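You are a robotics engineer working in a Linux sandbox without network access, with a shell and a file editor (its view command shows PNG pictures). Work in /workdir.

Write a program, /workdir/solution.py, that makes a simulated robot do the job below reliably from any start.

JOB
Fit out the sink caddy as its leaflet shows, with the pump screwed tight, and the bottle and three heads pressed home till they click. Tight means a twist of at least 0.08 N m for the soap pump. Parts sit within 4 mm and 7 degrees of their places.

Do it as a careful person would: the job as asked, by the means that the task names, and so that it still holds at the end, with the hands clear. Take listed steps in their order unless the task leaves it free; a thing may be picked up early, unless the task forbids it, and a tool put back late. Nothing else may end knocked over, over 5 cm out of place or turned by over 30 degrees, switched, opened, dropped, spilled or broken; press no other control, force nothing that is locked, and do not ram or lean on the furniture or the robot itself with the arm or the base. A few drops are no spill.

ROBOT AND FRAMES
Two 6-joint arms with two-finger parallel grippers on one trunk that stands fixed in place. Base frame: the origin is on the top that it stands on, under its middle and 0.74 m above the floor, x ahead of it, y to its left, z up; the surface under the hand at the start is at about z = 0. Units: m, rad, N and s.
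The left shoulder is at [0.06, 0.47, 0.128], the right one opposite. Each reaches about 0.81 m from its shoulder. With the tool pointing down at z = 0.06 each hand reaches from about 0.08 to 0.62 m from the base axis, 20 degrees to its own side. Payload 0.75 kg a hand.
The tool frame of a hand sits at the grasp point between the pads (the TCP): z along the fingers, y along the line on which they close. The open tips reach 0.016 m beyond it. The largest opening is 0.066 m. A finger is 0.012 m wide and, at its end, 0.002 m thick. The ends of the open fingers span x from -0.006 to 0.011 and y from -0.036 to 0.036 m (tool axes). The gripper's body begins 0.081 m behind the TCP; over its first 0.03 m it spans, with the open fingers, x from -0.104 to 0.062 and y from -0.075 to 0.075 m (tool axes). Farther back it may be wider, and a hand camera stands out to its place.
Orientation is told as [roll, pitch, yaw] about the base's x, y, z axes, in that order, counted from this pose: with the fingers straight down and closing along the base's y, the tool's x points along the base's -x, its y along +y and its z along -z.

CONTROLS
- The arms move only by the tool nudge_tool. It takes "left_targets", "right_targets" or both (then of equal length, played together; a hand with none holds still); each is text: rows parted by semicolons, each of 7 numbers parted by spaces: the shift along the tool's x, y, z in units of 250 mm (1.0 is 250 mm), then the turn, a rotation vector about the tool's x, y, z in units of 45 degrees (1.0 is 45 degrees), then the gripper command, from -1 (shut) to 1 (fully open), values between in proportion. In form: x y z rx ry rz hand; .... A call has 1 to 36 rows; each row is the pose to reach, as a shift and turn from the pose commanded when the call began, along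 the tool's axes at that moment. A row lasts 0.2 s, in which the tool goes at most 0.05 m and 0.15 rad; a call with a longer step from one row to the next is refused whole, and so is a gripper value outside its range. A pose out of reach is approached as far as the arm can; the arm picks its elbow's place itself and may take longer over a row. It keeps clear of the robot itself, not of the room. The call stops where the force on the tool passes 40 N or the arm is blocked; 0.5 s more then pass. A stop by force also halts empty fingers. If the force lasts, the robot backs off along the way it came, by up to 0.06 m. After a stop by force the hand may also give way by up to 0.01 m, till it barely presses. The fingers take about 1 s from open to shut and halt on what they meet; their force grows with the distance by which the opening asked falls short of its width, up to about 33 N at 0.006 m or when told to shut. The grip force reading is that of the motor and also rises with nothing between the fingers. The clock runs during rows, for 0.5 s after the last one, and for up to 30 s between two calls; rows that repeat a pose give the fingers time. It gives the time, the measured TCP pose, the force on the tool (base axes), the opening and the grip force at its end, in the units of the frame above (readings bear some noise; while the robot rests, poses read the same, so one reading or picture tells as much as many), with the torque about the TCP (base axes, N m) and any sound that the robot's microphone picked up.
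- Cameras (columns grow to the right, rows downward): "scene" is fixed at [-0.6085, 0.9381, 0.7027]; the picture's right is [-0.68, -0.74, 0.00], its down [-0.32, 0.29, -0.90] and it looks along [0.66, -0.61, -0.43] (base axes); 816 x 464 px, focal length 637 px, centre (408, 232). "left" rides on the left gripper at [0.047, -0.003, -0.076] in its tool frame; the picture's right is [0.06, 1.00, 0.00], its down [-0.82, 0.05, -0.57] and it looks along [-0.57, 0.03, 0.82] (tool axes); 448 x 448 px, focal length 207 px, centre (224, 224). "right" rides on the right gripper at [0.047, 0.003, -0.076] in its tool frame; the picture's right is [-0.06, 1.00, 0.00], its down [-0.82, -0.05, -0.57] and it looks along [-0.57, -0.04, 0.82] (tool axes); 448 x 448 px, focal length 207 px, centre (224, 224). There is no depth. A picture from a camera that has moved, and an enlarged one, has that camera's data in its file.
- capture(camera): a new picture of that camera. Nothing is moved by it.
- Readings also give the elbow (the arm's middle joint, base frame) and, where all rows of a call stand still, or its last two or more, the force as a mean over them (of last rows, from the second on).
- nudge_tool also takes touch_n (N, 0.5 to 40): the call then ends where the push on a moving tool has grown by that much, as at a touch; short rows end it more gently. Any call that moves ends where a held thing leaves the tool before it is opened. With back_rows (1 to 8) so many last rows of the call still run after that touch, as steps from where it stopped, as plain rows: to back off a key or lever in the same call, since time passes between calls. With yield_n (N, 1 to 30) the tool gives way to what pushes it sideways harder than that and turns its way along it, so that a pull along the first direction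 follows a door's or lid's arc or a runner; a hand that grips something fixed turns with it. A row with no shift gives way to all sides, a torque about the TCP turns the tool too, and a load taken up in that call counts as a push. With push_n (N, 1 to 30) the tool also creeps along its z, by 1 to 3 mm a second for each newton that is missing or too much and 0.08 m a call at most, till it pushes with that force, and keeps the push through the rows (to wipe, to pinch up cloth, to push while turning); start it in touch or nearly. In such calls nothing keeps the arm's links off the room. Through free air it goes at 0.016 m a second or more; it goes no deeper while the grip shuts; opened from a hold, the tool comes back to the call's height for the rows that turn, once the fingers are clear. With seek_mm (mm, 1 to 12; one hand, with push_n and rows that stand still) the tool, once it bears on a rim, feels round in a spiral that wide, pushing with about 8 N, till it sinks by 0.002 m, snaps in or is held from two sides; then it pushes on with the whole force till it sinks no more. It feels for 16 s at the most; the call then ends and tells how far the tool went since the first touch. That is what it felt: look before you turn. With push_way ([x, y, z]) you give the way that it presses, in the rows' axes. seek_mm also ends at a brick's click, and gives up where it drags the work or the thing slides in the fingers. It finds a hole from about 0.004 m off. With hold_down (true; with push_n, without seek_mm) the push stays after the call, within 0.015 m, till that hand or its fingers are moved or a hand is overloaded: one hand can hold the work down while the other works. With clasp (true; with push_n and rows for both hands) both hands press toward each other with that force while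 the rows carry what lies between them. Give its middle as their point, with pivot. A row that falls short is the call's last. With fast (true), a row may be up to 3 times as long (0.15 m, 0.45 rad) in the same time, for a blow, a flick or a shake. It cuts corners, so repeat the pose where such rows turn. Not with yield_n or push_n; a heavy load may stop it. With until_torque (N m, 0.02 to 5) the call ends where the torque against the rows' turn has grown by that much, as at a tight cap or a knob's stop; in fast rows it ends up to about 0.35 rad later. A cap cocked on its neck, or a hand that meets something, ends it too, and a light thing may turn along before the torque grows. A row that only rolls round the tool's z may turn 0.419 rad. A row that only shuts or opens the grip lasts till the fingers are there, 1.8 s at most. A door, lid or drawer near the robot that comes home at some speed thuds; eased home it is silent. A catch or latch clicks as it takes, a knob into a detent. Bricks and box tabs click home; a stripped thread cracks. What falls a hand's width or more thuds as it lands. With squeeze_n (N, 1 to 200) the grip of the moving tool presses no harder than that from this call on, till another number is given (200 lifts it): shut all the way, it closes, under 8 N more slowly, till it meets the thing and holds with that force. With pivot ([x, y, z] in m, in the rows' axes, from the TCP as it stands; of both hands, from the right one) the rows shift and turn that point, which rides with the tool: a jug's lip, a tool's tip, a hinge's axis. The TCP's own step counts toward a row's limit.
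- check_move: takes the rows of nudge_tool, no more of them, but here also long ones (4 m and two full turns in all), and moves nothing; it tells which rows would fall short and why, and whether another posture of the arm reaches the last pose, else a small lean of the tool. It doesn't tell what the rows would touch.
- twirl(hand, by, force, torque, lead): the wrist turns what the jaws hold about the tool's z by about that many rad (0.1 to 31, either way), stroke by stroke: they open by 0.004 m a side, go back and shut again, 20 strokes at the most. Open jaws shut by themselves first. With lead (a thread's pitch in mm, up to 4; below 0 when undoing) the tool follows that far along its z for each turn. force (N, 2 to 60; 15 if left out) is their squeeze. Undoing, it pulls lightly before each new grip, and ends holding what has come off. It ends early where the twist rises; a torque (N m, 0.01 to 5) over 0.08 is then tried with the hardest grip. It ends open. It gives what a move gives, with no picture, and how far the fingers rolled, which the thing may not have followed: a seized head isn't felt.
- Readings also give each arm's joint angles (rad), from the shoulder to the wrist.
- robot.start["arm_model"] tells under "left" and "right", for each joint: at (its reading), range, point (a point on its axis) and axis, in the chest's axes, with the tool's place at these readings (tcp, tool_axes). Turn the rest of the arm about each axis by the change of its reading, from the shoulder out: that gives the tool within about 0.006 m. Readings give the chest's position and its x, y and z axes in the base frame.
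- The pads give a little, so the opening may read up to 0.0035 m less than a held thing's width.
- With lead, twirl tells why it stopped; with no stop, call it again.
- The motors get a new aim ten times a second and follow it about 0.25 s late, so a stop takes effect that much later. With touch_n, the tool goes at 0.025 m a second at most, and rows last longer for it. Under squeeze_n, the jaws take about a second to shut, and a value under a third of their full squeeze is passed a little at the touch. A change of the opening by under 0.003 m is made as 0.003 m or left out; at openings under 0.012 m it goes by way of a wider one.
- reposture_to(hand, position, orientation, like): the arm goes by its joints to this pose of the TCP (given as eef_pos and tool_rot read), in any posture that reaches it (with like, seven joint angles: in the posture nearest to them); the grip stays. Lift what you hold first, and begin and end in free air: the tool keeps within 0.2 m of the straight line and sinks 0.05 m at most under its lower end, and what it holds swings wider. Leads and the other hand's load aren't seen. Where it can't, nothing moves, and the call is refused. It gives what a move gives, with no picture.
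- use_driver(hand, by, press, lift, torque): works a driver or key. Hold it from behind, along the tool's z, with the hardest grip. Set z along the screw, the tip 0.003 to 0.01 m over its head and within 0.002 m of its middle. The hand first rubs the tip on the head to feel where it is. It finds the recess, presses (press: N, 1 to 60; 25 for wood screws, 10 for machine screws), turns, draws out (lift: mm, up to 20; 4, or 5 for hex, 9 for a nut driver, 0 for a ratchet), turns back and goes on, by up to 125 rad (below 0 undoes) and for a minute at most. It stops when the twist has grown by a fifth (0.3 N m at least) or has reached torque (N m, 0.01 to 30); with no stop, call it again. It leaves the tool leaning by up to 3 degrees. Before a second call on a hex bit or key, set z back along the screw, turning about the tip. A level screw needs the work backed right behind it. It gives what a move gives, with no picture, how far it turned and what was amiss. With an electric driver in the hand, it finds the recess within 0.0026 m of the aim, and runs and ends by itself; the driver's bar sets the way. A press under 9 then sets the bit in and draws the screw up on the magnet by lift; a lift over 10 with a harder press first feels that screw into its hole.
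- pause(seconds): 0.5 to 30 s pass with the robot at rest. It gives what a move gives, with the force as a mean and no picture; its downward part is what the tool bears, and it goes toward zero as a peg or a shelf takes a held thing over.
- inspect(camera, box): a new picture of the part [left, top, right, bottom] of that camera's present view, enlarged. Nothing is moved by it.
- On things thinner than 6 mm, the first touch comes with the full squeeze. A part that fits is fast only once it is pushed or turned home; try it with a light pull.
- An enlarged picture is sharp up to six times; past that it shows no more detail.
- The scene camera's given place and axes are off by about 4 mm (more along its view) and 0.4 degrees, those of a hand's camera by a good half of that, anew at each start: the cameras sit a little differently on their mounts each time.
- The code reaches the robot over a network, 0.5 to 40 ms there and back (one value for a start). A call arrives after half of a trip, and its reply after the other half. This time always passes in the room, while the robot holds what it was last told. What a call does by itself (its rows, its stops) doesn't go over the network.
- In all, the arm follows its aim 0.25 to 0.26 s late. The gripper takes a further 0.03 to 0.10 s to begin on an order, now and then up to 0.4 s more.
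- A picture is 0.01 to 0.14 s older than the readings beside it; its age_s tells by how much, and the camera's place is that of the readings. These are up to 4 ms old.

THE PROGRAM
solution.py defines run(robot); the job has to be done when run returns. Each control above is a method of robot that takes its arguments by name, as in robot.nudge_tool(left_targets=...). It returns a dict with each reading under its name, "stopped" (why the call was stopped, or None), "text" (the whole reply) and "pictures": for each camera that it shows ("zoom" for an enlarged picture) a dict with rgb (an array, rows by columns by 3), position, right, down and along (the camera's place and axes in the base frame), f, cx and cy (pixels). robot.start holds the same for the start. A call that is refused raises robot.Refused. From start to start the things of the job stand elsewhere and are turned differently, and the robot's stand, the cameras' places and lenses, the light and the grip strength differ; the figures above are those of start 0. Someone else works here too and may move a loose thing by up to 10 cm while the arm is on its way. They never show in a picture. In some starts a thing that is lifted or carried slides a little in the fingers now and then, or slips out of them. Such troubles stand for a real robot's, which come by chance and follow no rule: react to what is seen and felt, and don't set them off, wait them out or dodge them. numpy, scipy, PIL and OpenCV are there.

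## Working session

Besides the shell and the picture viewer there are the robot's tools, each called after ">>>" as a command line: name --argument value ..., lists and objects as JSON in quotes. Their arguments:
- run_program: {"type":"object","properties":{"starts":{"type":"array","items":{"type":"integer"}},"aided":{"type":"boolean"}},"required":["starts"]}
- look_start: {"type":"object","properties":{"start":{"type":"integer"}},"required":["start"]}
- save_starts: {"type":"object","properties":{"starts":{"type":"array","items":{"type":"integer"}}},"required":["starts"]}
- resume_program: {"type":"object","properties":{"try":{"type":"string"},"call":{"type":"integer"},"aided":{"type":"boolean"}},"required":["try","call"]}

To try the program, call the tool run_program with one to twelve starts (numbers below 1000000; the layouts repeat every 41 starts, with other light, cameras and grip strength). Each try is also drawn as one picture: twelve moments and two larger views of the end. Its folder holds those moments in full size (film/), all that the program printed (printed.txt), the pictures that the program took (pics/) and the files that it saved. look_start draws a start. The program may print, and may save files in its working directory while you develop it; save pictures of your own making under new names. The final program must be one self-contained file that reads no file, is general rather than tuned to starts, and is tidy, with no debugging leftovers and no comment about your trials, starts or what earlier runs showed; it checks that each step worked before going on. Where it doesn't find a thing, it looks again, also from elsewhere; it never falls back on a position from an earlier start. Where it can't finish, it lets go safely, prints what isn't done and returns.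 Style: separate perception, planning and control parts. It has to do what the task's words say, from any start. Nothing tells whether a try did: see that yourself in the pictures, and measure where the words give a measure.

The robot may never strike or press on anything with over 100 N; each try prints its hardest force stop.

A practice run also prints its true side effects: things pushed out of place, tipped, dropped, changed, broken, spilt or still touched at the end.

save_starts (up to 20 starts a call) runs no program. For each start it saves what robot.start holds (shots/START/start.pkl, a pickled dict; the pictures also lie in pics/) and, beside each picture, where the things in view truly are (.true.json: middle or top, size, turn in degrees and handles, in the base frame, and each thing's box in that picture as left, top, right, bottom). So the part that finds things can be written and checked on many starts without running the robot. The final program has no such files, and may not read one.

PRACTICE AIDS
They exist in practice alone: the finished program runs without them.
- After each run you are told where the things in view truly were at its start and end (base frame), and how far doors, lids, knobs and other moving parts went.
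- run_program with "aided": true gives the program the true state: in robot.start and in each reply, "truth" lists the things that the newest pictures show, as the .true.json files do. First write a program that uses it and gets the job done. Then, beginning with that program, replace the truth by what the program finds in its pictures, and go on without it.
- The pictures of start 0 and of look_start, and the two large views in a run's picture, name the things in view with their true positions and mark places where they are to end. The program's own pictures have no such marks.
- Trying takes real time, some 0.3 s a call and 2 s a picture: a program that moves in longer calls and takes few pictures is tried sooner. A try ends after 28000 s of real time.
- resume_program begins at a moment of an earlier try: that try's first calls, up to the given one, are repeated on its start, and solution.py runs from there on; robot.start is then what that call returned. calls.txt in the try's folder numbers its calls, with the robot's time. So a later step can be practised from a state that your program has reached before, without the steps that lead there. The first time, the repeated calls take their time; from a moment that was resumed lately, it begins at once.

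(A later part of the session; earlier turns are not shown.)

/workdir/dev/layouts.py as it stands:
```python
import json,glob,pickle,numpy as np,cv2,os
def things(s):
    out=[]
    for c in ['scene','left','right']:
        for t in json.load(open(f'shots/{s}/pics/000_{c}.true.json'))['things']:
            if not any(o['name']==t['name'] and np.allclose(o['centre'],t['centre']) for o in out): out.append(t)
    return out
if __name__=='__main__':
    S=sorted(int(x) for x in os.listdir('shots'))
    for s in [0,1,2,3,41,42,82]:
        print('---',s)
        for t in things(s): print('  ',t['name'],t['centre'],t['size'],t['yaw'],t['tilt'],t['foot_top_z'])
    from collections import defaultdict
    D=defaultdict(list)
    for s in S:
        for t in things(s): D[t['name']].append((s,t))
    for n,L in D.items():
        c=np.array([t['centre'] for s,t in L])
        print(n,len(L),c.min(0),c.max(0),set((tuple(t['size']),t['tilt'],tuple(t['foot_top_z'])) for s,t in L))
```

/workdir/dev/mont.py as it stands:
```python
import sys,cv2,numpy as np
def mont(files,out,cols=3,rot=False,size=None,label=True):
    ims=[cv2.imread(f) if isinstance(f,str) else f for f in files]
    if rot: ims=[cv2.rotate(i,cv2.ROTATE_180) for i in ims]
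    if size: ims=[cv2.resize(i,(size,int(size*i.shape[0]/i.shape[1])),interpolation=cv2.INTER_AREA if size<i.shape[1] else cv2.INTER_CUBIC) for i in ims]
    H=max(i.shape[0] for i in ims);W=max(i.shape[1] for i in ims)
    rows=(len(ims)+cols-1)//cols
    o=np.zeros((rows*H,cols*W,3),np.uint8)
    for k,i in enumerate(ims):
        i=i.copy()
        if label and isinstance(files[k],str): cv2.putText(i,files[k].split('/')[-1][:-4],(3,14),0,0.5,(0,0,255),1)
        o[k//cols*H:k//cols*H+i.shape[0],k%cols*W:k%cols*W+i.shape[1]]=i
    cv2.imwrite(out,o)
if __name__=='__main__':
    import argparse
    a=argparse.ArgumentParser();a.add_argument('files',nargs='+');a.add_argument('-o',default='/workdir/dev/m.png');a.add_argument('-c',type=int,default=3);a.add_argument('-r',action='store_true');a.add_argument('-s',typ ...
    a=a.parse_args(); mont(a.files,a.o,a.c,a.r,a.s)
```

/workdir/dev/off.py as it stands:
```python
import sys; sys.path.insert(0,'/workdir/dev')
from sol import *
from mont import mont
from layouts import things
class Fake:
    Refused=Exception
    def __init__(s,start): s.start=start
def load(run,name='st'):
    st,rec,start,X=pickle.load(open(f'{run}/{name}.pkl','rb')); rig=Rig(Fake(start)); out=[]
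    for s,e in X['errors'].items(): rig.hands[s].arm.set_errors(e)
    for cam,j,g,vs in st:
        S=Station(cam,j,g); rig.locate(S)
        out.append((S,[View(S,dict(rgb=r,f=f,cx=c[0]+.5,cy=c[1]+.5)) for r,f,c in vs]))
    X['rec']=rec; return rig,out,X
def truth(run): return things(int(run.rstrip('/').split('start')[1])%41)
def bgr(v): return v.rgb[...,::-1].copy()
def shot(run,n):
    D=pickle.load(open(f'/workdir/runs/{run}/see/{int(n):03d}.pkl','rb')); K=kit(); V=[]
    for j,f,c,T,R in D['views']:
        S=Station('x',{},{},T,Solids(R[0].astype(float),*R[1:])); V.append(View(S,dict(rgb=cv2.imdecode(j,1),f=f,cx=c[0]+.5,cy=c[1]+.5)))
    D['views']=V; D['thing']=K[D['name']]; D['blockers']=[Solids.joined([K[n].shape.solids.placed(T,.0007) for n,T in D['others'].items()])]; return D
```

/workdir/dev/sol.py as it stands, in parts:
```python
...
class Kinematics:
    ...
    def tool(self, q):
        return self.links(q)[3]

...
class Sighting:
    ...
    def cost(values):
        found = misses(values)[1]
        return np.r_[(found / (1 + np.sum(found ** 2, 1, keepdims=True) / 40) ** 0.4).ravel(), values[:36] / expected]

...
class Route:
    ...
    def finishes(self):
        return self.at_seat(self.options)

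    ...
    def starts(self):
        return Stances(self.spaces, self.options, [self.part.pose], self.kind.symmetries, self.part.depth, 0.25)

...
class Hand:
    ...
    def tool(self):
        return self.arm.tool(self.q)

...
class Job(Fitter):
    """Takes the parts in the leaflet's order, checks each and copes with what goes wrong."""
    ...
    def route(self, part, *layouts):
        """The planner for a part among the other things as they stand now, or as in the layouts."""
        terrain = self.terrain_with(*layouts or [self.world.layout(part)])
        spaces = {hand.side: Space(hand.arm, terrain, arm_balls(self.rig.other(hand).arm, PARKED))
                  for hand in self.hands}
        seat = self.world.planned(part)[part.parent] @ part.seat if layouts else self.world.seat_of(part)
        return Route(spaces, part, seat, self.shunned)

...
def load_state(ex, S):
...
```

>>> run_program --starts '[8,9,10,11,12,13,14,15,16,17]' --aided true

```text
start 8: the program ran to its end; ended at 1705 s after 1220 calls; force stops 0; side effects: none; picture: runs/060_start8/film.png
truly, at the start (base frame, m): sink caddy middle [0.408, 0.01, 0.021], turned 89.0 degrees; caddy divider middle [0.525, 0.35, 0.032], turned -102.0 degrees; caddy divider middle [0.515, 0.306, 0.032], turned -102.0 degrees; washing-up pad middle [0.363, 0.265, 0.013], turned -28.0 degrees; washing-up pad middle [0.103, 0.13, 0.013], turned 128.0 degrees; washing-up pad middle [0.218, -0.096, 0.013], turned -113.0 degrees; dish brush handle middle [0.395, -0.285, 0.054], turned -75.0 degrees; cup brush handle middle [0.483, -0.266, 0.064], turned -120.0 degrees; dish soap bottle middle [0.187, 0.327, 0.027], turned -62.0 degrees; soap pump middle [0.375, 0.402, 0.017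], turned -151.0 degrees; pump head middle [0.257, 0.109, 0.011], turned -87.0 degrees; dish brush head middle [0.312, 0.023, 0.022], turned -103.0 degrees; cup brush head middle [0.229, -0.199, 0.02], turned 171.0 degrees; caddy leaflet middle [0.609, -0.007, 0.133], turned -89.0 degrees; packing block middle [0.515, 0.306, 0.034], turned -102.0 degrees
truly, at the end (base frame, m): sink caddy middle [0.405, 0.009, 0.021], turned 89.0 degrees; caddy divider middle [0.404, 0.004, 0.038], turned -91.0 degrees; caddy divider middle [0.404, -0.031, 0.038], turned -91.0 degrees; washing-up pad middle [0.404, -0.046, 0.053], turned 89.0 degrees; washing-up pad middle [0.405, -0.013, 0.053], turned 89.0 degrees; washing-up pad middle [0.403, 0.022, 0.053], turned -88.0 degrees; dish brush handle middle [0.406, 0.071, 0.064], turned -73.0 degrees; cup brush handle middle [0.406, 0.128, 0.074], turned -84.0 degrees; dish soap bottle middle [0.404, -0.104, 0.058], turned 90.0 degrees; soap pump middle [0.404, -0.104, 0.083], turned 137.0 degrees; pump head middle [0.404, -0.09, 0.133], turned 90.0 degrees; dish brush head middle [0.406, 0.071, 0.127], turned -89.0 degrees; cup brush head middle [0.406, 0.128, 0.155], turned -105.0 degrees; packing block middle [0.515, 0.306, 0.034], turned -102.0 degrees
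Trying again: the red pad is not where it was expected.
Trying again: the red pad has slipped out of the fingers.
All parts are fitted.
snap pop snap snap snap snap

start 9: the program ran to its end; ended at 1600 s after 1094 calls; force stops 0; side effects: none; picture: runs/060_start9/film.png
truly, at the start (base frame, m): sink caddy middle [0.301, 0.01, 0.021], turned -91.0 degrees; caddy divider middle [0.404, 0.336, 0.032], turned -93.0 degrees; caddy divider middle [0.402, 0.291, 0.032], turned -93.0 degrees; washing-up pad middle [0.228, 0.384, 0.013], turned -62.0 degrees; washing-up pad middle [0.078, 0.197, 0.013], turned -23.0 degrees; washing-up pad middle [0.405, -0.014, 0.013], turned 85.0 degrees; dish brush handle middle [0.341, -0.257, 0.054], turned -100.0 degrees; cup brush handle middle [0.262, -0.284, 0.064], turned -53.0 degrees; dish soap bottle middle [0.143, 0.074, 0.027], turned -9.0 degrees; soap pump middle [0.406, 0.137, 0.017], turned -102.0 degrees; pump head middle [0.38, -0.179, 0.011], turned -18.0 degrees; dish brush head middle [0.409, -0.314, 0.022], turned -25.0 degrees; cup brush head middle [0.157, -0.082, 0.02], turned -23.0 degrees; caddy leaflet middle [0.552, -0.099, 0.133], turned -91.0 degrees; packing block middle [0.402, 0.291, 0.034], turned -93.0 degrees
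truly, at the end (base frame, m): sink caddy middle [0.301, 0.01, 0.021], turned -91.0 degrees; caddy divider middle [0.301, 0.015, 0.038], turned -91.0 degrees; caddy divider middle [0.302, 0.05, 0.038], turned -91.0 degrees; washing-up pad middle [0.303, 0.065, 0.053], turned 89.0 degrees; washing-up pad middle [0.301, 0.031, 0.053], turned 89.0 degrees; washing-up pad middle [0.301, -0.004, 0.053], turned -92.0 degrees; dish brush handle middle [0.3, -0.052, 0.064], turned 158.0 degrees; cup brush handle middle [0.299, -0.108, 0.074], turned -99.0 degrees; dish soap bottle middle [0.303, 0.123, 0.058], turned 179.0 degrees; soap pump middle [0.303, 0.123, 0.083], turned 27.0 degrees; pump head middle [0.302, 0.109, 0.133], turned -91.0 degrees; dish brush head middle [0.3, -0.052, 0.127], turned -47.0 degrees; cup brush head middle [0.299, -0.108, 0.155], turned -46.0 degrees; packing block middle [0.402, 0.291, 0.034], turned -93.0 degrees
Trying again: the pump is not where it was expected.
All parts are fitted.
snap pop snap pop snap snap snap snap

start 10: the program ran to its end; ended at 1486 s after 1034 calls; force stops 0; side effects: none; picture: runs/060_start10/film.png
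truly, at the start (base frame, m): sink caddy middle [0.353, -0.015, 0.021], turned 86.0 degrees; caddy divider middle [0.326, 0.283, 0.032], turned -91.0 degrees; caddy divider middle [0.325, 0.238, 0.032], turned -91.0 degrees; washing-up pad middle [0.493, 0.361, 0.013], turned 76.0 degrees; washing-up pad middle [0.102, 0.255, 0.013], turned -23.0 degrees; washing-up pad middle [0.231, 0.393, 0.013], turned 122.0 degrees; dish brush handle middle [0.39, -0.207, 0.054], turned -86.0 degrees; cup brush handle middle [0.412, -0.388, 0.064], turned -55.0 degrees; dish soap bottle middle [0.176, -0.068, 0.027], turned 50.0 degrees; soap pump middle [0.222, 0.13, 0.017], turned 109.0 degrees; pump head middle [0.233, -0.238, 0.011], turned -151.0 degrees; dish brush head middle [0.129, -0.176, 0.022], turned 129.0 degrees; cup brush head middle [0.191, -0.33, 0.02], turned 55.0 degrees; packing block middle [0.325, 0.238, 0.034], turned -91.0 degrees; caddy leaflet middle [0.549, -0.094, 0.133], turned -92.0 degrees
truly, at the end (base frame, m): sink caddy middle [0.352, -0.016, 0.021], turned 86.0 degrees; caddy divider middle [0.351, -0.021, 0.038], turned -94.0 degrees; caddy divider middle [0.349, -0.056, 0.038], turned -94.0 degrees; washing-up pad middle [0.348, -0.071, 0.053], turned -94.0 degrees; washing-up pad middle [0.352, -0.038, 0.053], turned 87.0 degrees; washing-up pad middle [0.354, -0.002, 0.053], turned 86.0 degrees; dish brush handle middle [0.356, 0.047, 0.064], turned -72.0 degrees; cup brush handle middle [0.361, 0.102, 0.074], turned -11.0 degrees; dish soap bottle middle [0.344, -0.129, 0.058], turned 85.0 degrees; soap pump middle [0.344, -0.129, 0.083], turned -110.0 degrees; pump head middle [0.345, -0.115, 0.133], turned 86.0 degrees; dish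 brush head middle [0.356, 0.047, 0.127], turned 92.0 degrees; cup brush head middle [0.361, 0.102, 0.155], turned -129.0 degrees; packing block middle [0.325, 0.238, 0.034], turned -91.0 degrees
Trying again: the second divider does not sit right yet.
All parts are fitted.
snap pop snap snap snap snap

start 11: the program ran to its end; ended at 1777 s after 1252 calls; force stops 0; side effects: none; picture: runs/060_start11/film.png
truly, at the start (base frame, m): sink caddy middle [0.334, -0.068, 0.021], turned -84.0 degrees; caddy divider middle [0.437, 0.258, 0.032], turned -92.0 degrees; caddy divider middle [0.436, 0.213, 0.032], turned -92.0 degrees; washing-up pad middle [0.231, 0.179, 0.013], turned -174.0 degrees; washing-up pad middle [0.448, 0.073, 0.013], turned -23.0 degrees; washing-up pad middle [0.189, -0.113, 0.013], turned 178.0 degrees; dish brush handle middle [0.361, -0.342, 0.054], turned -85.0 degrees; cup brush handle middle [0.41, -0.358, 0.064], turned -74.0 degrees; dish soap bottle middle [0.131, 0.011, 0.027], turned -25.0 degrees; soap pump middle [0.441, 0.355, 0.017], turned 145.0 degrees; pump head middle [0.17, -0.327, 0.011], turned -179.0 degrees; dish brush head middle [0.187, -0.216, 0.022], turned 138.0 degrees; cup brush head middle [0.286, -0.28, 0.02], turned -87.0 degrees; packing block middle [0.436, 0.213, 0.034], turned -92.0 degrees; caddy leaflet middle [0.616, -0.072, 0.133], turned -93.0 degrees
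truly, at the end (base frame, m): sink caddy middle [0.334, -0.068, 0.021], turned -83.0 degrees; caddy divider middle [0.332, -0.064, 0.038], turned -83.0 degrees; caddy divider middle [0.328, -0.029, 0.038], turned -83.0 degrees; washing-up pad middle [0.327, -0.013, 0.053], turned 97.0 degrees; washing-up pad middle [0.331, -0.047, 0.053], turned 96.0 degrees; washing-up pad middle [0.336, -0.081, 0.053], turned 99.0 degrees; dish brush handle middle [0.342, -0.129, 0.064], turned -6.0 degrees; cup brush handle middle [0.349, -0.185, 0.074], turned -8.0 degrees; dish soap bottle middle [0.319, 0.044, 0.058], turned -83.0 degrees; soap pump middle [0.319, 0.044, 0.083], turned 62.0 degrees; pump head middle [0.321, 0.03, 0.133], turned -83.0 degrees; dish brush head middle [0.342, -0.129, 0.127], turned 112.0 degrees; cup brush head middle [0.348, -0.185, 0.155], turned -51.0 degrees; packing block middle [0.435, 0.215, 0.034], turned -91.0 degrees
Trying again: stopped in row 10 (right hand): the held thing left the tool; the commanded pose is now the measured one.
Trying again: the dish head is not where it was expected.
All parts are fitted.
snap pop snap snap snap snap

start 12: the program ran to its end; ended at 1844 s after 1347 calls; force stops 0; side effects: none; picture: runs/060_start12/film.png
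truly, at the start (base frame, m): sink caddy middle [0.441, -0.013, 0.021], turned 88.0 degrees; caddy divider middle [0.41, 0.295, 0.032], turned -90.0 degrees; caddy divider middle [0.41, 0.25, 0.032], turned -90.0 degrees; washing-up pad middle [0.31, 0.206, 0.013], turned -68.0 degrees; washing-up pad middle [0.314, 0.416, 0.013], turned 80.0 degrees; washing-up pad middle [0.326, 0.05, 0.013], turned -179.0 degrees; dish brush handle middle [0.452, -0.251, 0.054], turned -93.0 degrees; cup brush handle middle [0.517, -0.326, 0.064], turned -104.0 degrees; dish soap bottle middle [0.171, -0.008, 0.027], turned -25.0 degrees; soap pump middle [0.236, 0.149, 0.017], turned 82.0 degrees; pump head middle [0.375, -0.234, 0.011], turned 28.0 degrees; dish brush head middle [0.14, -0.249, 0.022], turned -112.0 degrees; cup brush head middle [0.324, -0.137, 0.02], turned 18.0 degrees; packing block middle [0.41, 0.25, 0.034], turned -90.0 degrees; caddy leaflet middle [0.618, -0.048, 0.133], turned -91.0 degrees
truly, at the end (base frame, m): sink caddy middle [0.44, -0.013, 0.021], turned 88.0 degrees; caddy divider middle [0.44, -0.017, 0.038], turned -92.0 degrees; caddy divider middle [0.439, -0.053, 0.038], turned -92.0 degrees; washing-up pad middle [0.439, -0.069, 0.053], turned 88.0 degrees; washing-up pad middle [0.44, -0.033, 0.053], turned 88.0 degrees; washing-up pad middle [0.326, 0.05, 0.013], turned -179.0 degrees; dish brush handle middle [0.443, 0.05, 0.064], turned -81.0 degrees; cup brush handle middle [0.444, 0.105, 0.074], turned 16.0 degrees; dish soap bottle middle [0.436, -0.127, 0.058], turned -92.0 degrees; soap pump middle [0.436, -0.127, 0.083], turned 169.0 degrees; pump head middle [0.436, -0.113, 0.133], turned 88.0 degrees; dish brush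 head middle [0.443, 0.05, 0.127], turned 94.0 degrees; cup brush head middle [0.444, 0.105, 0.155], turned -136.0 degrees; packing block middle [0.409, 0.252, 0.034], turned -89.0 degrees
Trying again: no way was found to bring the red pad to its place.
Trying again: no way was found to bring the red pad to its place.
Trying again: no way was found to bring the red pad to its place.
Trying again: no way was found to bring the red pad to its place.
Trying again: the caddy was not found again.
Trying again: no way was found to bring the red pad to its place.
Giving up: the red pad could not be fitted.
Not done: red pad.
snap pop snap snap snap snap

start 13: the program ran to its end; ended at 1562 s after 1054 calls; force stops 0; side effects: none; picture: runs/060_start13/film.png
truly, at the start (base frame, m): sink caddy middle [0.34, -0.05, 0.021], turned -90.0 degrees; caddy divider middle [0.519, 0.256, 0.032], turned -77.0 degrees; caddy divider middle [0.529, 0.212, 0.032], turned -77.0 degrees; washing-up pad middle [0.283, 0.271, 0.013], turned -5.0 degrees; washing-up pad middle [0.263, 0.416, 0.013], turned 92.0 degrees; washing-up pad middle [0.198, 0.153, 0.013], turned 169.0 degrees; dish brush handle middle [0.45, -0.317, 0.054], turned -84.0 degrees; cup brush handle middle [0.323, -0.378, 0.064], turned -90.0 degrees; dish soap bottle middle [0.216, 0.041, 0.027], turned -105.0 degrees; soap pump middle [0.125, 0.261, 0.017], turned 114.0 degrees; pump head middle [0.227, -0.139, 0.011], turned -171.0 degrees; dish brush head middle [0.438, -0.031, 0.022], turned -161.0 degrees; cup brush head middle [0.345, -0.314, 0.02], turned -93.0 degrees; caddy leaflet middle [0.593, -0.104, 0.133], turned -86.0 degrees; packing block middle [0.529, 0.212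, 0.034], turned -77.0 degrees
truly, at the end (base frame, m): sink caddy middle [0.339, -0.049, 0.021], turned -90.0 degrees; caddy divider middle [0.338, -0.045, 0.038], turned -90.0 degrees; caddy divider middle [0.339, -0.009, 0.038], turned -90.0 degrees; washing-up pad middle [0.339, 0.006, 0.053], turned 90.0 degrees; washing-up pad middle [0.337, -0.028, 0.053], turned 90.0 degrees; washing-up pad middle [0.337, -0.063, 0.053], turned -91.0 degrees; dish brush handle middle [0.34, -0.111, 0.064], turned -117.0 degrees; cup brush handle middle [0.34, -0.166, 0.074], turned -109.0 degrees; dish soap bottle middle [0.338, 0.064, 0.058], turned 180.0 degrees; soap pump middle [0.338, 0.064, 0.083], turned 59.0 degrees; pump head middle [0.338, 0.05, 0.133], turned -91.0 degrees; dish brush head middle [0.34, -0.111, 0.127], turned -167.0 degrees; cup brush head middle [0.339, -0.166, 0.156], turned -45.0 degrees
All parts are fitted.
snap pop snap pop snap snap pop snap snap snap

start 14: the program ran to its end; ended at 1641 s after 1116 calls; force stops 0; side effects: none; picture: runs/060_start14/film.png
truly, at the start (base frame, m): sink caddy middle [0.404, 0.05, 0.021], turned -77.0 degrees; caddy divider middle [0.442, 0.361, 0.032], turned -92.0 degrees; caddy divider middle [0.44, 0.316, 0.032], turned -92.0 degrees; washing-up pad middle [0.436, 0.458, 0.013], turned 85.0 degrees; washing-up pad middle [0.278, 0.318, 0.013], turned 46.0 degrees; washing-up pad middle [0.116, 0.162, 0.013], turned 79.0 degrees; dish brush handle middle [0.433, -0.162, 0.054], turned -109.0 degrees; cup brush handle middle [0.474, -0.238, 0.064], turned -52.0 degrees; dish soap bottle middle [0.165, 0.036, 0.027], turned 112.0 degrees; soap pump middle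 [0.287, 0.083, 0.017], turned -97.0 degrees; pump head middle [0.314, -0.311, 0.011], turned 81.0 degrees; dish brush head middle [0.349, -0.177, 0.022], turned 115.0 degrees; cup brush head middle [0.41, -0.354, 0.02], turned 56.0 degrees; packing block middle [0.44, 0.316, 0.034], turned -92.0 degrees; caddy leaflet middle [0.601, 0.009, 0.133], turned -92.0 degrees
truly, at the end (base frame, m): sink caddy middle [0.403, 0.051, 0.021], turned -77.0 degrees; caddy divider middle [0.402, 0.056, 0.038], turned -76.0 degrees; caddy divider middle [0.394, 0.09, 0.038], turned -77.0 degrees; washing-up pad middle [0.389, 0.107, 0.053], turned 103.0 degrees; washing-up pad middle [0.398, 0.071, 0.053], turned 103.0 degrees; washing-up pad middle [0.405, 0.04, 0.053], turned 104.0 degrees; dish brush handle middle [0.418, -0.009, 0.064], turned -106.0 degrees; cup brush handle middle [0.431, -0.064, 0.074], turned -34.0 degrees; dish soap bottle middle [0.377, 0.162, 0.058], turned -166.0 degrees; soap pump middle [0.377, 0.162, 0.083], turned -153.0 degrees; pump head middle [0.38, 0.148, 0.133], turned -77.0 degrees; dish brush head middle [0.418, -0.009, 0.127], turned 126.0 degrees; cup brush head middle [0.431, -0.064, 0.155], turned -122.0 degrees; packing block middle [0.44, 0.316, 0.034], turned -92.0 degrees
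Trying again: the pump is not where it was expected.
All parts are fitted.
snap pop snap snap snap snap

start 15: the program ran to its end; ended at 1686 s after 1118 calls; force stops 0; side effects: none; picture: runs/060_start15/film.png
truly, at the start (base frame, m): sink caddy middle [0.261, -0.009, 0.021], turned -173.0 degrees; caddy divider middle [0.355, 0.436, 0.032], turned -69.0 degrees; caddy divider middle [0.371, 0.394, 0.032], turned -69.0 degrees; washing-up pad middle [0.248, 0.187, 0.013], turned 79.0 degrees; washing-up pad middle [0.073, 0.294, 0.013], turned -152.0 degrees; washing-up pad middle [0.36, 0.134, 0.013], turned -2.0 degrees; dish brush handle middle [0.311, -0.152, 0.054], turned -112.0 degrees; cup brush handle middle [0.382, -0.143, 0.064], turned -55.0 degrees; dish soap bottle middle [0.134, 0.163, 0.027], turned 120.0 degrees; soap pump middle [0.384, 0.252, 0.017], turned 38.0 degrees; pump head middle [0.108, -0.149, 0.011], turned -77.0 degrees; dish brush head middle [0.436, -0.24, 0.022], turned 156.0 degrees; cup brush head middle [0.222, -0.33, 0.02], turned 41.0 degrees; caddy leaflet middle [0.566, 0.07, 0.133], turned -92.0 degrees; packing block middle [0.371, 0.394, 0.034], turned -69.0 degrees
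truly, at the end (base frame, m): sink caddy middle [0.261, -0.008, 0.021], turned -173.0 degrees; caddy divider middle [0.265, -0.008, 0.038], turned 7.0 degrees; caddy divider middle [0.3, -0.003, 0.038], turned -173.0 degrees; washing-up pad middle [0.316, -0.002, 0.053], turned 7.0 degrees; washing-up pad middle [0.282, -0.007, 0.053], turned 7.0 degrees; washing-up pad middle [0.246, -0.01, 0.053], turned 8.0 degrees; dish brush handle middle [0.199, -0.016, 0.064], turned -81.0 degrees; cup brush handle middle [0.144, -0.022, 0.074], turned 11.0 degrees; dish soap bottle middle [0.373, 0.006, 0.058], turned 96.0 degrees; soap pump middle [0.373, 0.006, 0.083], turned -112.0 degrees; pump head middle [0.359, 0.005, 0.133], turned -174.0 degrees; dish brush head middle [0.199, -0.016, 0.127], turned 133.0 degrees; cup brush head middle [0.143, -0.022, 0.155], turned -117.0 degrees; packing block middle [0.37, 0.395, 0.034], turned -69.0 degrees
All parts are fitted.
snap pop snap pop snap snap snap snap

start 16: the program ran to its end; ended at 1727 s after 1258 calls; force stops 1, the hardest at 40 N; side effects: none; picture: runs/060_start16/film.png
truly, at the start (base frame, m): sink caddy middle [0.273, -0.062, 0.021], turned 89.0 degrees; caddy divider middle [0.379, 0.316, 0.032], turned -113.0 degrees; caddy divider middle [0.361, 0.275, 0.032], turned -113.0 degrees; washing-up pad middle [0.11, 0.104, 0.013], turned -132.0 degrees; washing-up pad middle [0.163, 0.313, 0.013], turned 92.0 degrees; washing-up pad middle [0.171, 0.165, 0.013], turned -13.0 degrees; dish brush handle middle [0.314, -0.257, 0.054], turned -74.0 degrees; cup brush handle middle [0.252, -0.319, 0.064], turned -96.0 degrees; dish soap bottle middle [-0.007, 0.157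, 0.027], turned 115.0 degrees; soap pump middle [0.397, 0.003, 0.017], turned 119.0 degrees; pump head middle [0.109, 0.019, 0.011], turned 145.0 degrees; dish brush head middle [0.264, -0.453, 0.022], turned -70.0 degrees; cup brush head middle [0.157, -0.085, 0.02], turned -125.0 degrees; caddy leaflet middle [0.559, -0.041, 0.133], turned -89.0 degrees; packing block middle [0.361, 0.275, 0.034], turned -113.0 degrees
truly, at the end (base frame, m): sink caddy middle [0.272, -0.059, 0.021], turned 89.0 degrees; caddy divider middle [0.271, -0.064, 0.038], turned -91.0 degrees; caddy divider middle [0.271, -0.098, 0.038], turned 89.0 degrees; washing-up pad middle [0.269, -0.116, 0.053], turned 88.0 degrees; washing-up pad middle [0.271, -0.082, 0.053], turned 88.0 degrees; washing-up pad middle [0.272, -0.046, 0.053], turned 85.0 degrees; dish brush handle middle [0.274, 0.003, 0.064], turned -39.0 degrees; cup brush handle middle [0.274, 0.058, 0.074], turned 82.0 degrees; dish soap bottle middle [0.269, -0.173, 0.058], turned 88.0 degrees; soap pump middle [0.269, -0.173, 0.083], turned -47.0 degrees; pump head middle [0.269, -0.159, 0.133], turned 89.0 degrees; dish brush head middle [0.274, 0.002, 0.127], turned 133.0 degrees; cup brush head middle [0.273, 0.059, 0.155], turned -43.0 degrees; packing block middle [0.36, 0.275, 0.034], turned -113.0 degrees
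Trying again: the cup head is not where it was expected.
Trying again: the caddy is not where it was expected.
Trying again: the red pad is not where it was expected.
All parts are fitted.
snap pop snap snap snap snap

start 17: the program ran to its end; ended at 1653 s after 1188 calls; force stops 0; side effects: none; picture: runs/060_start17/film.png
truly, at the start (base frame, m): sink caddy middle [0.296, 0.065, 0.021], turned 98.0 degrees; caddy divider middle [0.31, 0.445, 0.032], turned -90.0 degrees; caddy divider middle [0.31, 0.4, 0.032], turned -90.0 degrees; washing-up pad middle [0.118, 0.258, 0.013], turned -53.0 degrees; washing-up pad middle [0.32, 0.538, 0.013], turned -125.0 degrees; washing-up pad middle [0.148, 0.09, 0.013], turned -11.0 degrees; dish brush handle middle [0.331, -0.126, 0.054], turned -70.0 degrees; cup brush handle middle [0.178, -0.263, 0.064], turned -113.0 degrees; dish soap bottle middle [0.184, -0.142, 0.027], turned 169.0 degrees; soap pump middle [0.317, 0.289, 0.017], turned 154.0 degrees; pump head middle [0.133, -0.052, 0.011], turned -15.0 degrees; dish brush head middle [0.065, -0.213, 0.022], turned 88.0 degrees; cup brush head middle [0.365, -0.221, 0.02], turned 70.0 degrees; caddy leaflet middle [0.5, 0.171, 0.133], turned -88.0 degrees; packing block middle [0.31, 0.4, 0.034], turned -90.0 degrees
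truly, at the end (base frame, m): sink caddy middle [0.295, 0.065, 0.021], turned 98.0 degrees; caddy divider middle [0.297, 0.06, 0.038], turned -82.0 degrees; caddy divider middle [0.301, 0.026, 0.038], turned 98.0 degrees; washing-up pad middle [0.303, 0.01, 0.053], turned 99.0 degrees; washing-up pad middle [0.298, 0.043, 0.053], turned -84.0 degrees; washing-up pad middle [0.292, 0.079, 0.053], turned 96.0 degrees; dish brush handle middle [0.287, 0.127, 0.064], turned -34.0 degrees; cup brush handle middle [0.279, 0.183, 0.074], turned 56.0 degrees; dish soap bottle middle [0.311, -0.047, 0.058], turned -173.0 degrees; soap pump middle [0.311, -0.047, 0.083], turned 141.0 degrees; pump head middle [0.31, -0.034, 0.133], turned 98.0 degrees; dish brush head middle [0.287, 0.127, 0.127], turned -65.0 degrees; cup brush head middle [0.279, 0.182, 0.155], turned -94.0 degrees; packing block middle [0.31, 0.4, 0.034], turned -90.0 degrees; caddy leaflet middle [0.5, 0.171, 0.133], turned -88.0 degrees
Trying again: the pump head is not where it was expected.
Trying again: there is no free way for the arm.
All parts are fitted.
snap pop snap snap snap snap
```

```bash
cd /workdir; python3 dev/ev.py 60 | grep -v "^   Try\|^   All"; for s in 8 9 10 11 14 16 17; do echo "--- $s"; grep -B4 "TROUBLE" runs/060_start$s/log.txt | grep -v "check_move\|confirm" | cut -c1-140; done; echo; grep -n "CHECKPOINT\|TROUBLE\|seek\|pick\|table" runs/060_start12/log.txt | cut -c1-120 | tail -42
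```

```text
== 060_start8 END 1220 1705.2 cpu 111
   worst 2.2 mm 3 deg; []
== 060_start9 END 1094 1600.0 cpu 113
   worst 2.2 mm 1 deg; []
== 060_start10 END 1034 1485.9 cpu 107
   worst 1.9 mm 1 deg; []
== 060_start11 END 1252 1777.1 cpu 132
   worst 1.6 mm 2 deg; []
== 060_start12 END 1347 1844.2 cpu 124
   worst 131.2 mm 125 deg; [('washing-up pad', array([ 46. , 116.1, -40. ]), -87.0, 90)]
== 060_start13 END 1054 1562.0 cpu 108
   worst 2.2 mm 1 deg; []
== 060_start14 END 1116 1641.1 cpu 112
   worst 1.9 mm 1 deg; []
== 060_start15 END 1118 1685.8 cpu 106
   worst 2.1 mm 1 deg; []
== 060_start16 END 1258 1727.0 cpu 124
   worst 2.0 mm 4 deg; []
== 060_start17 END 1188 1652.7 cpu 122
   worst 1.6 mm 2 deg; []
--- 8
CHECKPOINT red pad 879 t 1307.1 cpu 89
   route red pad table 3.42
   pick right lean 36 up 0.0 cost 0.66 [186.65 -96.07  32.46]
  [153] red pad sup 0.46 seen 292 moved [1.5 1.9 0. ] mm [-0.   0.  -3.4] deg
TROUBLE 882 the red pad is not where it was expected
--
  [155] red pad sup 0.71 seen 200 moved [-0.2  0.7  0. ] mm [ 0.   0.  -0.3] deg
   eased in [-0.48  1.14 -0.04] [-1.1  3.   5.8]
   grasp gap 0.0253
TROUBLE 958 the red pad has slipped out of the fingers
--- 9
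   pick left lean 20 up 0.0 cost 0.27 [411.74 160.    25.44]
  [36] pump sup 0.97 seen 350 moved [ 0.2  0.5 -0. ] mm [-0.   0.  -0.2] deg
  [37] pump sup 0.30 seen 306 moved [ 1.1 -1.9  0. ] mm [-0.   0.  -0.6] deg
TROUBLE 272 the pump is not where it was expected
--- 10
  [23] caddy sup 0.92 seen 4680 moved [-0.   0.  -0.3] mm [-0.  0.  0.] deg
  [24] second divider sup 0.97 seen 525 moved [-1.4 -0.1  1.3] mm [0.4 2.4 0.3] deg
   misfit [2.67 3.47 2.3 ]
CHECKPOINT released 224 t 354.1 cpu 37
TROUBLE 224 the second divider does not sit right yet
--- 11
CHECKPOINT picked 561 t 867.6 cpu 65
   route cup handle seat 0.01
   seat right lean 0 up 0.0 cost 0.01 [ 351.13 -183.66   94.  ]
   call 562 nudge_tool stopped in row 10 (right hand): the held thing left the tool; the commanded pose is now the measured one {'stopped in
TROUBLE 562 stopped in row 10 (right hand): the held thing left the tool; the commanded pose is now the measured one
--
CHECKPOINT dish head 670 t 1001.5 cpu 73
   route dish head seat 0.02
   pick right lean 0 up 0.0 cost 0.0 [ 189.41 -215.56   30.  ]
  [98] dish head sup 0.05 seen 202 moved [ 2.7  1.7 -0. ] mm [-0.   0.  -0.6] deg
TROUBLE 673 the dish head is not where it was expected
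--- 14
   table left lean 0 up 0.0 cost 0.0 [229.5  191.81  26.  ]
  [39] pump in the hand sup 0.92 seen 316 moved [ 0.  -0.   0.1] mm [ 0.1 -0.1 -0.1] deg
   set down miss [ 0.7  -1.03  1.82] [ 0.4 -0.2  4.4]
  [40] pump sup 0.52 seen 348 moved [-4.9  4.3  0. ] mm [-0.  0.  0.] deg
TROUBLE 312 the pump is not where it was expected
--- 16
   pick left lean 20 up 0.0 cost 0.3 [156.63 -79.77  22.82]
  [107] cup head sup 0.96 seen 374 moved [ 1.1 -0.3 -0. ] mm [ 0.  -0.  -0.2] deg
  [108] cup head sup 0.00 seen 346 moved [-0.2  0.6 -0. ] mm [ 0. -0.  0.] deg
TROUBLE 635 the cup head is not where it was expected
--
   route yellow pad seat 0.02
   seat right lean 7 up 0.0 cost 0.02 [266.5  -83.37  87.93]
  [146] yellow pad in the hand sup 0.98 seen 124 moved [ 0.  -0.2 -0.1] mm [ 0.3 -0.1  0.3] deg
  [147] caddy sup 0.53 seen 1152 moved [ 0.1 -0.3  0. ] mm [-0.   0.   0.1] deg
TROUBLE 890 the caddy is not where it was expected
--
  [160] red pad sup 0.88 seen 278 moved [ 2.5 -5.  -0. ] mm [-0.   0.   9.5] deg
   route red pad seat 0.04
   pick right lean 7 up 0.0 cost 0.01 [ 138.64 -285.39   77.92]
  [161] red pad sup 0.40 seen 168 moved [ 4.8 -0.3 -0. ] mm [0. 0. 7.] deg
TROUBLE 1021 the red pad is not where it was expected
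--- 17
   pick right lean 0 up 0.0 cost 0.22 [121.94 -50.6   20.  ]
  [54] pump head sup 0.97 seen 182 moved [ 0.6 -0.3 -0. ] mm [-0.  -0.   0.1] deg
  [55] pump head sup 0.00 seen 196 moved [-1.   0.4 -0. ] mm [ 0.   0.  -0.2] deg
TROUBLE 464 the pump head is not where it was expected
--
  [124] blue pad in the hand sup 0.96 seen 262 moved [-2.5 -0.1 -1.7] mm [-0.6 -1.1 -0.8] deg
CHECKPOINT picked 821 t 1157.4 cpu 92
   route blue pad seat 0.06
   seat left lean 7 up 0.0 cost 0.06 [305.32   7.47  87.93]
TROUBLE 821 there is no free way for the arm

372:   pick right lean 30 up 0.0 cost 0.08 [ 145.81 -245.72   29.2 ]
379:CHECKPOINT picked 595 t 926.2 cpu 76
411:CHECKPOINT released 632 t 980.8 cpu 78
412:CHECKPOINT cup head 632 t 980.8 cpu 78
414:   pick right lean 36 up 0.0 cost 0.18 [ 316.81 -136.54   22.44]
421:CHECKPOINT picked 647 t 1001.5 cpu 80
447:CHECKPOINT released 682 t 1046.3 cpu 82
448:CHECKPOINT blue pad 682 t 1046.3 cpu 82
449:   route blue pad table 2.27
450:   pick left lean 20 up 0.0 cost 0.41 [294.92 235.03  21.8 ]
457:CHECKPOINT picked 702 t 1078.1 cpu 85
458:   route blue pad table 1.86
459:   table left lean 70 up 0.0 cost 0.57 [143.14 -65.3   71.42]
464:   pick right lean 7 up 0.0 cost 0.01 [135.11 -71.47  77.92]
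471:CHECKPOINT picked 732 t 1125.1 cpu 88
503:CHECKPOINT released 780 t 1212.0 cpu 90
504:CHECKPOINT yellow pad 780 t 1212.0 cpu 90
505:   route yellow pad table 2.04
506:   pick left lean 36 up 0.0 cost 0.32 [341.86 424.24  20.49]
513:CHECKPOINT picked 799 t 1240.0 cpu 93
514:   route yellow pad table 1.72
515:   table left lean 54 up 0.0 cost 0.36 [139.05 -62.99  73.88]
520:   pick right lean 15 up 0.0 cost 0.02 [131.47 -74.65  77.66]
527:CHECKPOINT picked 830 t 1287.7 cpu 95
557:CHECKPOINT released 875 t 1362.7 cpu 97
558:CHECKPOINT red pad 875 t 1362.7 cpu 97
559:TROUBLE 875 no way was found to bring the red pad to its place
564:CHECKPOINT red pad 935 t 1424.7 cpu 101
565:TROUBLE 935 no way was found to bring the red pad to its place
570:   seek leaflet None
574:   seek leaflet None
575:CHECKPOINT red pad 1051 t 1545.8 cpu 108
576:TROUBLE 1051 no way was found to bring the red pad to its place
582:   seek leaflet [623.72 -40.94 132.5 ]
583:CHECKPOINT red pad 1113 t 1607.4 cpu 112
584:TROUBLE 1113 no way was found to bring the red pad to its place
591:TROUBLE 1174 the caddy was not found again
596:   seek leaflet None
601:   seek leaflet [623.98 -34.12 132.5 ]
602:CHECKPOINT red pad 1284 t 1776.6 cpu 122
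603:TROUBLE 1284 no way was found to bring the red pad to its place
604:CHECKPOINT end 1346 t 1844.2 cpu 124
```

View /workdir/runs/060_start12/film.png

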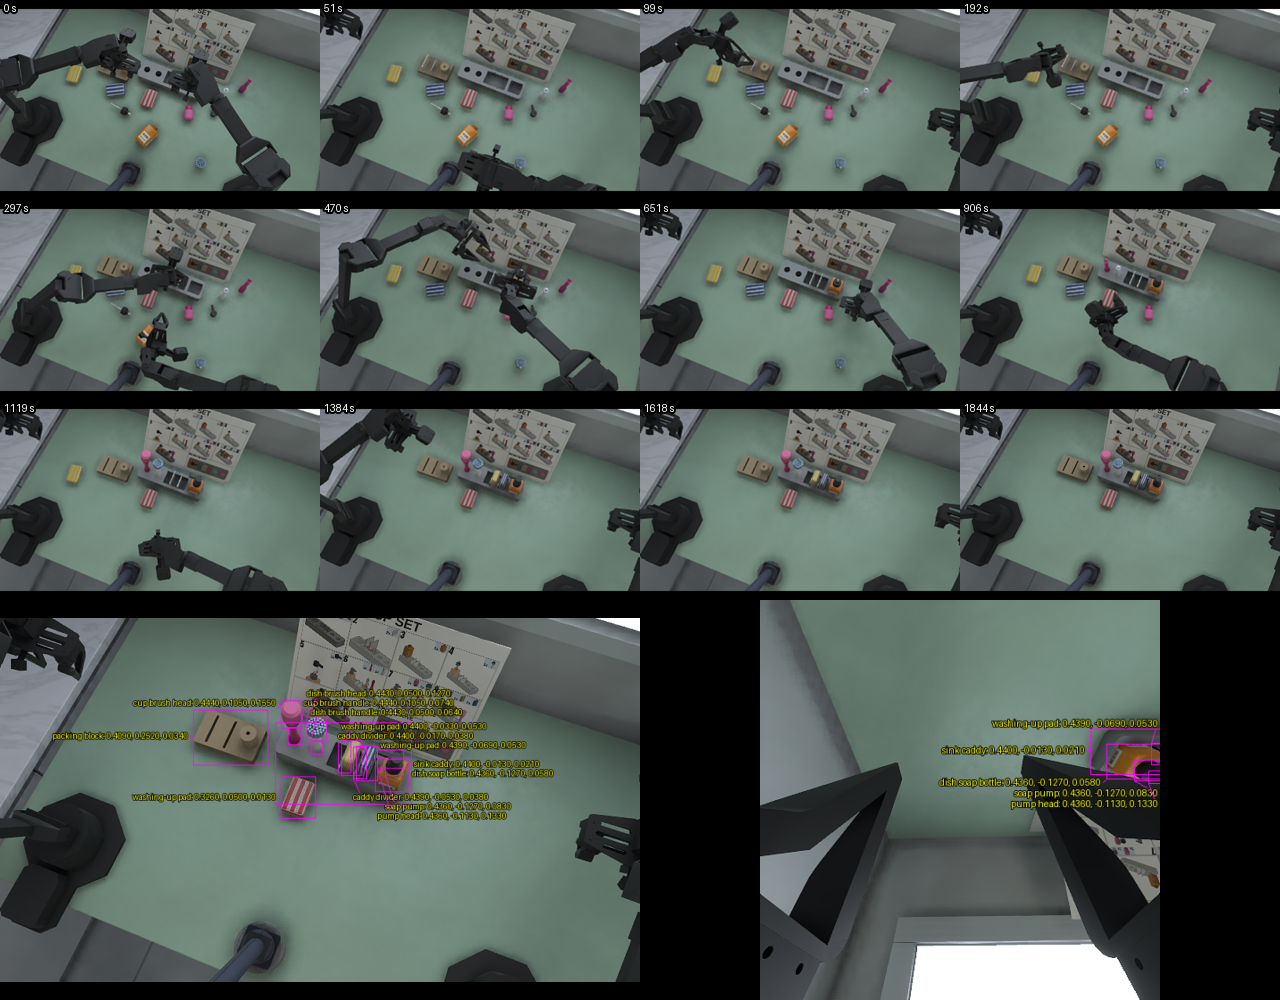

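```bash
cd /workdir/dev && cat src/50_space.py; cat > cp.py <<'E'
from off import *
import sol
sol.LOG=lambda *a: print(*a)
def job(run,n):
    S=pickle.load(open(f'/workdir/runs/{run}/cp_{n}.pkl','rb')); J=Job(Fake(S['start'])); load_state(J,S); return J
E
cat > t35.py <<'E'
from cp import *
J=job('060_start12',875); p=J.world.things['red pad']; R=J.route(p)
for k,(side,h) in enumerate(R.options):
    c=R.starts.cost[0,k]; f=R.finishes.cost[0,k]
    if np.isfinite(c) or np.isfinite(f): print(side,(h.tool[:3,3]*1e3).round(),h.tool[:3,2].round(2),h.width,round(c,2),round(f,2))
print(len(R.places))
E
python3 t35.py
```

```text
# ======================================================================================
# Planning: free space, paths and viewpoints
# ======================================================================================

PARKED = np.array([0.0, -0.35, 1.6, 0.0, 1.85, 0.0])
JOINT_COST = np.array([1.2, 1.2, 1.0, 0.6, 0.6, 0.5])
HAND_BALLS = np.array([[0, 0, -5, 42], [0, 0, -45, 62], [0, 50, -82, 38], [0, -50, -82, 38],
                       [40, 0, -83, 30], [-60, 0, -118, 42], [-98, 0, -118, 40], [-8, 0, -120, 45],
                       [-8, 0, -165, 45], [0, 0, -200, 45]]) * MM


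@lru_cache(None)
def skin_of(shape, spacing):
    return shape.skin(spacing)[0]


@lru_cache(None)
def hand_points(gap, spacing):
    finger = skin_of(FINGER, spacing)
    return np.vstack([apply(T, finger) for T in finger_poses(np.eye(4), gap)])


def arm_balls(arm, q):
    """Centres and radii of balls around the upper arm (4), the forearm (4) and the hand."""
    upper, fore, _, tool = arm.links(q)
    along = np.outer([0.0, 0.09, 0.18, 0.27], UP)
    centres = np.concatenate([apply(upper, along), apply(fore, along), apply(tool, HAND_BALLS[:, :3])], -2)
    return centres, np.r_[[0.07] * 4, [0.055] * 4, HAND_BALLS[:, 3]]


def ball_gaps(first, second):
    (a, a_radii), (b, b_radii) = first, second
    return length(a[..., :, None, :] - b[..., None, :, :]) - a_radii[:, None] - b_radii


class Terrain:
    """A height map of the table with everything on it. Without edges the table is unexplored."""
    CELL, CORNER, SIZE = 2 * MM, np.array([-0.4, -0.9]), np.array([650, 900])

    def __init__(self, placed, edges):
        right, left = edges or NARROWEST
        x, y = np.meshgrid(*(self.CORNER[i] + self.CELL * np.arange(self.SIZE[i]) for i in (0, 1)),
                           indexing="ij", sparse=True)
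        self.heights = np.where((x > 0.78) | (y < right - 0.025), 0.9, 0.22 * (y > left + 0.02)).astype(np.float32)
        if edges is None:
            self.heights = np.maximum(self.heights, np.clip(2 * (x - 0.33), 0.14, 0.28)).astype(np.float32)
        for shape, T in placed:
            for cloud, planes in zip(shape.clouds, shape.solids.placed(T, MM).pieces()):
                self.draw(apply(T, cloud), planes)
        self.grown = {}

    def cells(self, points):
        return np.clip(((points[..., :2] - self.CORNER) / self.CELL + 0.5).astype(int), 0, self.SIZE - 1)

    def draw(self, cloud, planes):
        low, high = self.cells(cloud.min(0) - 2 * MM), self.cells(cloud.max(0) + 2 * MM) + 1
        x, y = (self.CORNER[i] + self.CELL * np.arange(low[i], high[i]) for i in (0, 1))
        top = np.full((len(x), len(y)), np.inf)
        bottom = -top
        for a, b, c, d in planes:
            level = -(a * x[:, None] + b * y + d) / (c if abs(c) > 1e-6 else 1e-6)
            if c > -1e-6:
                top = np.minimum(top, level)
            else:
                bottom = np.maximum(bottom, level)
        patch = self.heights[low[0]:high[0], low[1]:high[1]]
        patch[...] = np.maximum(patch, np.where(top > bottom, top - MM, 0))

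    def height(self, points, margin):
        """The greatest height within margin of each point."""
        size = 2 * int(margin / self.CELL + 0.25) + 1
        if size not in self.grown:
            self.grown[size] = cv2.dilate(self.heights, cv2.getStructuringElement(cv2.MORPH_ELLIPSE, (size, size)))
        cells = self.cells(points)
        return self.grown[size][cells[..., 0], cells[..., 1]]

    def clears(self, poses, points, margin):
        """For each of the poses, whether the points that it carries keep the margin."""
        free = np.ones(len(poses), bool)
        for some in np.array_split(np.arange(len(poses)), len(poses) * len(points) // 100000 + 1):
            placed = apply(poses[some], points)
            free[some] = np.all(placed[..., 2] > self.height(placed, margin) + margin, axis=-1)
        return free


class Space:
    """The room in which one arm may move, with its fingers this far apart and perhaps a load
    (its shape and its pose in the tool frame). other holds the balls around the other arm."""

    def __init__(self, arm, terrain, other=None, gap=OPEN, load=None):
        self.arm, self.terrain, self.other, self.gap, self.load = arm, terrain, other, round(gap, 3), load

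    def with_gap(self, gap):
        return Space(self.arm, self.terrain, self.other, gap, self.load)

    def spares_robot(self, q, margin):
        centres, radii = arm_balls(self.arm, q)
        free = ball_gaps((centres[:, :4], radii[:4]), (centres[:, 8:], radii[8:])).min((1, 2)) > 0.01
        from_foot = np.min(length(centres[:, 8:] - apply(self.arm.base, -0.12 * UP)) - radii[8:], 1)
        free &= from_foot > min(16 * margin, 0.14)
        if self.other is not None:
            free &= ball_gaps((centres, radii), self.other).min((1, 2)) > 0.02
        return free

    def fits_arm(self, q, margin):
        upper, fore = self.arm.links(q)[:2]
        return self.terrain.clears(fore, skin_of(FOREARM, 30 * MM), max(margin, 14 * MM)) \
            & self.terrain.clears(upper, UPPER_ARM.points[4:], 6 * MM)

    def fits_hand(self, q, margin):
        spacing, tool = 6 * MM if margin < 6 * MM else 14 * MM, self.arm.tool(q)
        free = self.terrain.clears(tool, hand_points(self.gap, spacing), margin)
        free[free] = self.terrain.clears(tool[free], skin_of(PALM, 14 * MM), max(margin, 6 * MM))
        if self.load:
            free[free] = self.terrain.clears(tool[free], apply(self.load[1], skin_of(self.load[0], spacing)), margin)
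        return free

    def allows(self, q, margin):
        free = self.spares_robot(q, margin)
        for check in (self.fits_hand, self.fits_arm):
            free[free] = check(q[free], margin)
        return free

    def escape(self, start):
        """A short way from a cramped posture to a free one, on which nothing gets worse."""
        for shoulder, elbow in ((-1, 0), (-0.5, -0.5), (0, -1), (0.4, -1), (1, -1.6)):
            way = start + 0.02 * np.arange(20)[:, None] * [0, shoulder, elbow, 0, 0, 0]
            free = np.array([check(way, 4 * MM) for check in (self.spares_robot, self.fits_hand, self.fits_arm)])
            end = np.argmax(free.all(0))
            if free[:, end].all() and free[free[:, 0], :end].all() and (free[2, 0] or shoulder >= 0):
                return way[:end + 1]
        raise Trouble("the arm is hemmed in")

    def passable(self, waypoints, margin):
        """Whether the way is free; the margin may be narrower close to its two ends."""
        q = densely(waypoints, 0.025)
        tips = self.arm.tool(q)[:, :3, 3]
        near = np.minimum(*(np.maximum(length(tips - tips[i]), 0.3 * length(q - q[i])) for i in (0, -1))) < 0.04
        return all(self.allows(some, keep).all() for some, keep in (
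            (q[~near][::5], margin), (q[~near], margin), (q[near], min(margin, 4 * MM))))

    def path(self, start, goal):
        """Waypoints from start to goal: straight if possible, else lifted, else by a detour."""
        *escape, start = self.escape(start)
        lifts = [0.0, 0.08, 0.18, 0.32, 0.5]
        ways = [[start, lifted(start, a), lifted(goal, b), goal] for a in lifts for b in lifts]
        chance = np.random.default_rng(0)
        for _ in range(150):
            a, b, share = chance.uniform(0.05, 0.5), chance.uniform(0.05, 0.5), chance.uniform(0, 1, 6)
            middle = start + (goal - start) * share
            middle[1:3] += (PARKED[1:3] - middle[1:3]) * chance.uniform(0.2, 1.1)
            ways.append([start, lifted(start, a), middle, lifted(goal, b), goal])
        ways.sort(key=lambda way: travel(np.diff(way, axis=0)).sum())
        for margin, way in itertools.product((16 * MM, 9 * MM, 5 * MM), ways):
            if self.passable(way, margin):
                return densely([*escape, *way], 0.02)
        raise Trouble("there is no free way for the arm")


def lifted(q, by):
    return q - by * np.array([0, 1, 0, 0, 0, 0])


def travel(change):
    return length(change * JOINT_COST)


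def densely(waypoints, step):
    waypoints = np.array(waypoints)
    along = np.r_[0, np.cumsum(travel(np.diff(waypoints, axis=0)) + 1e-9)]
    at = np.union1d(np.linspace(0, along[-1], int(along[-1] / step) + 2), along)
    return np.stack([np.interp(at, along, column) for column in waypoints.T], -1)


def viewpoints(space, point, distances, tilts, margin=20 * MM):
    """Postures that show the point in the part of the hand camera's picture that the fingers
    leave free, with their camera poses. tilts are angles of sight from the vertical."""
    quarter = np.arange(12) * 30 * DEG
    heading, tilt, roll, distance = np.array([
        (h, t, r, d) for t in tilts for h in (quarter if t else [0.0]) for r in quarter for d in distances]).T
    sight = spin(2, heading) @ spin(1, tilt) @ spin(2, roll) @ DOWNWARD
    tools = sight @ spin(1, 8 * DEG)
    tools[:, :3, 3] = point - sight[:, :3, 2] * distance[:, None] - tools[:, :3, :3] @ space.arm.mount[:3, 3]
    q, room = space.arm.solve(tools)
    q, tools = q[room > 0.1], tools[room > 0.1]
    free = space.allows(q, margin)
    return q[free], tools[free] @ space.arm.mount


def best_view(space, q_now, points, blockers, beside=None):
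    """A posture that shows the points from the side, past the blockers. beside is the place of
    another camera whose line of sight should be crossed."""
    centre = points.mean(0)
    q, cameras = viewpoints(space, centre, (0.2, 0.27, 0.35, 0.45, 0.56), np.array([25, 45, 60, 72]) * DEG)
    if not len(q):
        raise Trouble("there is no place to look from")
    eyes, which = np.unique(cameras[:, :3, 3].round(4), axis=0, return_inverse=True)
    sight = unit(eyes - centre)
    merit = 3 * np.array([1 - blockers.hide(points, eye).mean() for eye in eyes]) \
        - 1.5 * length(eyes - centre) - np.abs(sight[:, 2] - 0.55)
    if beside is not None:
        merit += length(np.cross(sight, unit(beside - centre)))
    return q[np.argmax(merit[which] - 0.12 * travel(q - q_now))]
left [-10.   0.  68.] [1. 0. 0.] 0.055 0.25 inf
left [-9.  0. 71.] [ 0.94  0.   -0.34] 0.055 0.28 inf
left [-8.  0. 74.] [ 0.81  0.   -0.59] 0.055 0.37 inf
left [ 7.  0. 75.] [-0.67  0.   -0.74] 0.055 0.49 inf
left [ 8.  0. 74.] [-0.81  0.   -0.59] 0.055 0.37 inf
left [ 9.  0. 71.] [-0.94  0.   -0.34] 0.055 0.08 inf
left [10.  0. 68.] [-1.  0. -0.] 0.055 0.25 inf
left [-10.   0.  42.] [1. 0. 0.] 0.055 0.35 inf
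left [-9.  0. 46.] [ 0.94  0.   -0.34] 0.055 0.38 inf
left [ 9.  0. 46.] [-0.94  0.   -0.34] 0.055 0.18 inf
left [10.  0. 42.] [-1.  0. -0.] 0.055 0.35 inf
right [-10.   0.  68.] [1. 0. 0.] 0.055 0.55 inf
right [-9.  0. 71.] [ 0.94  0.   -0.34] 0.055 0.34 inf
right [-8.  0. 74.] [ 0.81  0.   -0.59] 0.055 0.42 inf
right [ 7.  0. 75.] [-0.67  0.   -0.74] 0.055 0.53 inf
right [ 8.  0. 74.] [-0.81  0.   -0.59] 0.055 0.42 inf
right [ 9.  0. 71.] [-0.94  0.   -0.34] 0.055 0.14 inf
right [10.  0. 68.] [-1.  0. -0.] 0.055 0.55 inf
right [-10.   0.  42.] [1. 0. 0.] 0.055 0.99 inf
right [-9.  0. 46.] [ 0.94  0.   -0.34] 0.055 0.45 inf
right [ 9.  0. 46.] [-0.94  0.   -0.34] 0.055 0.25 inf
right [10.  0. 42.] [-1.  0. -0.] 0.055 0.99 inf
192
```

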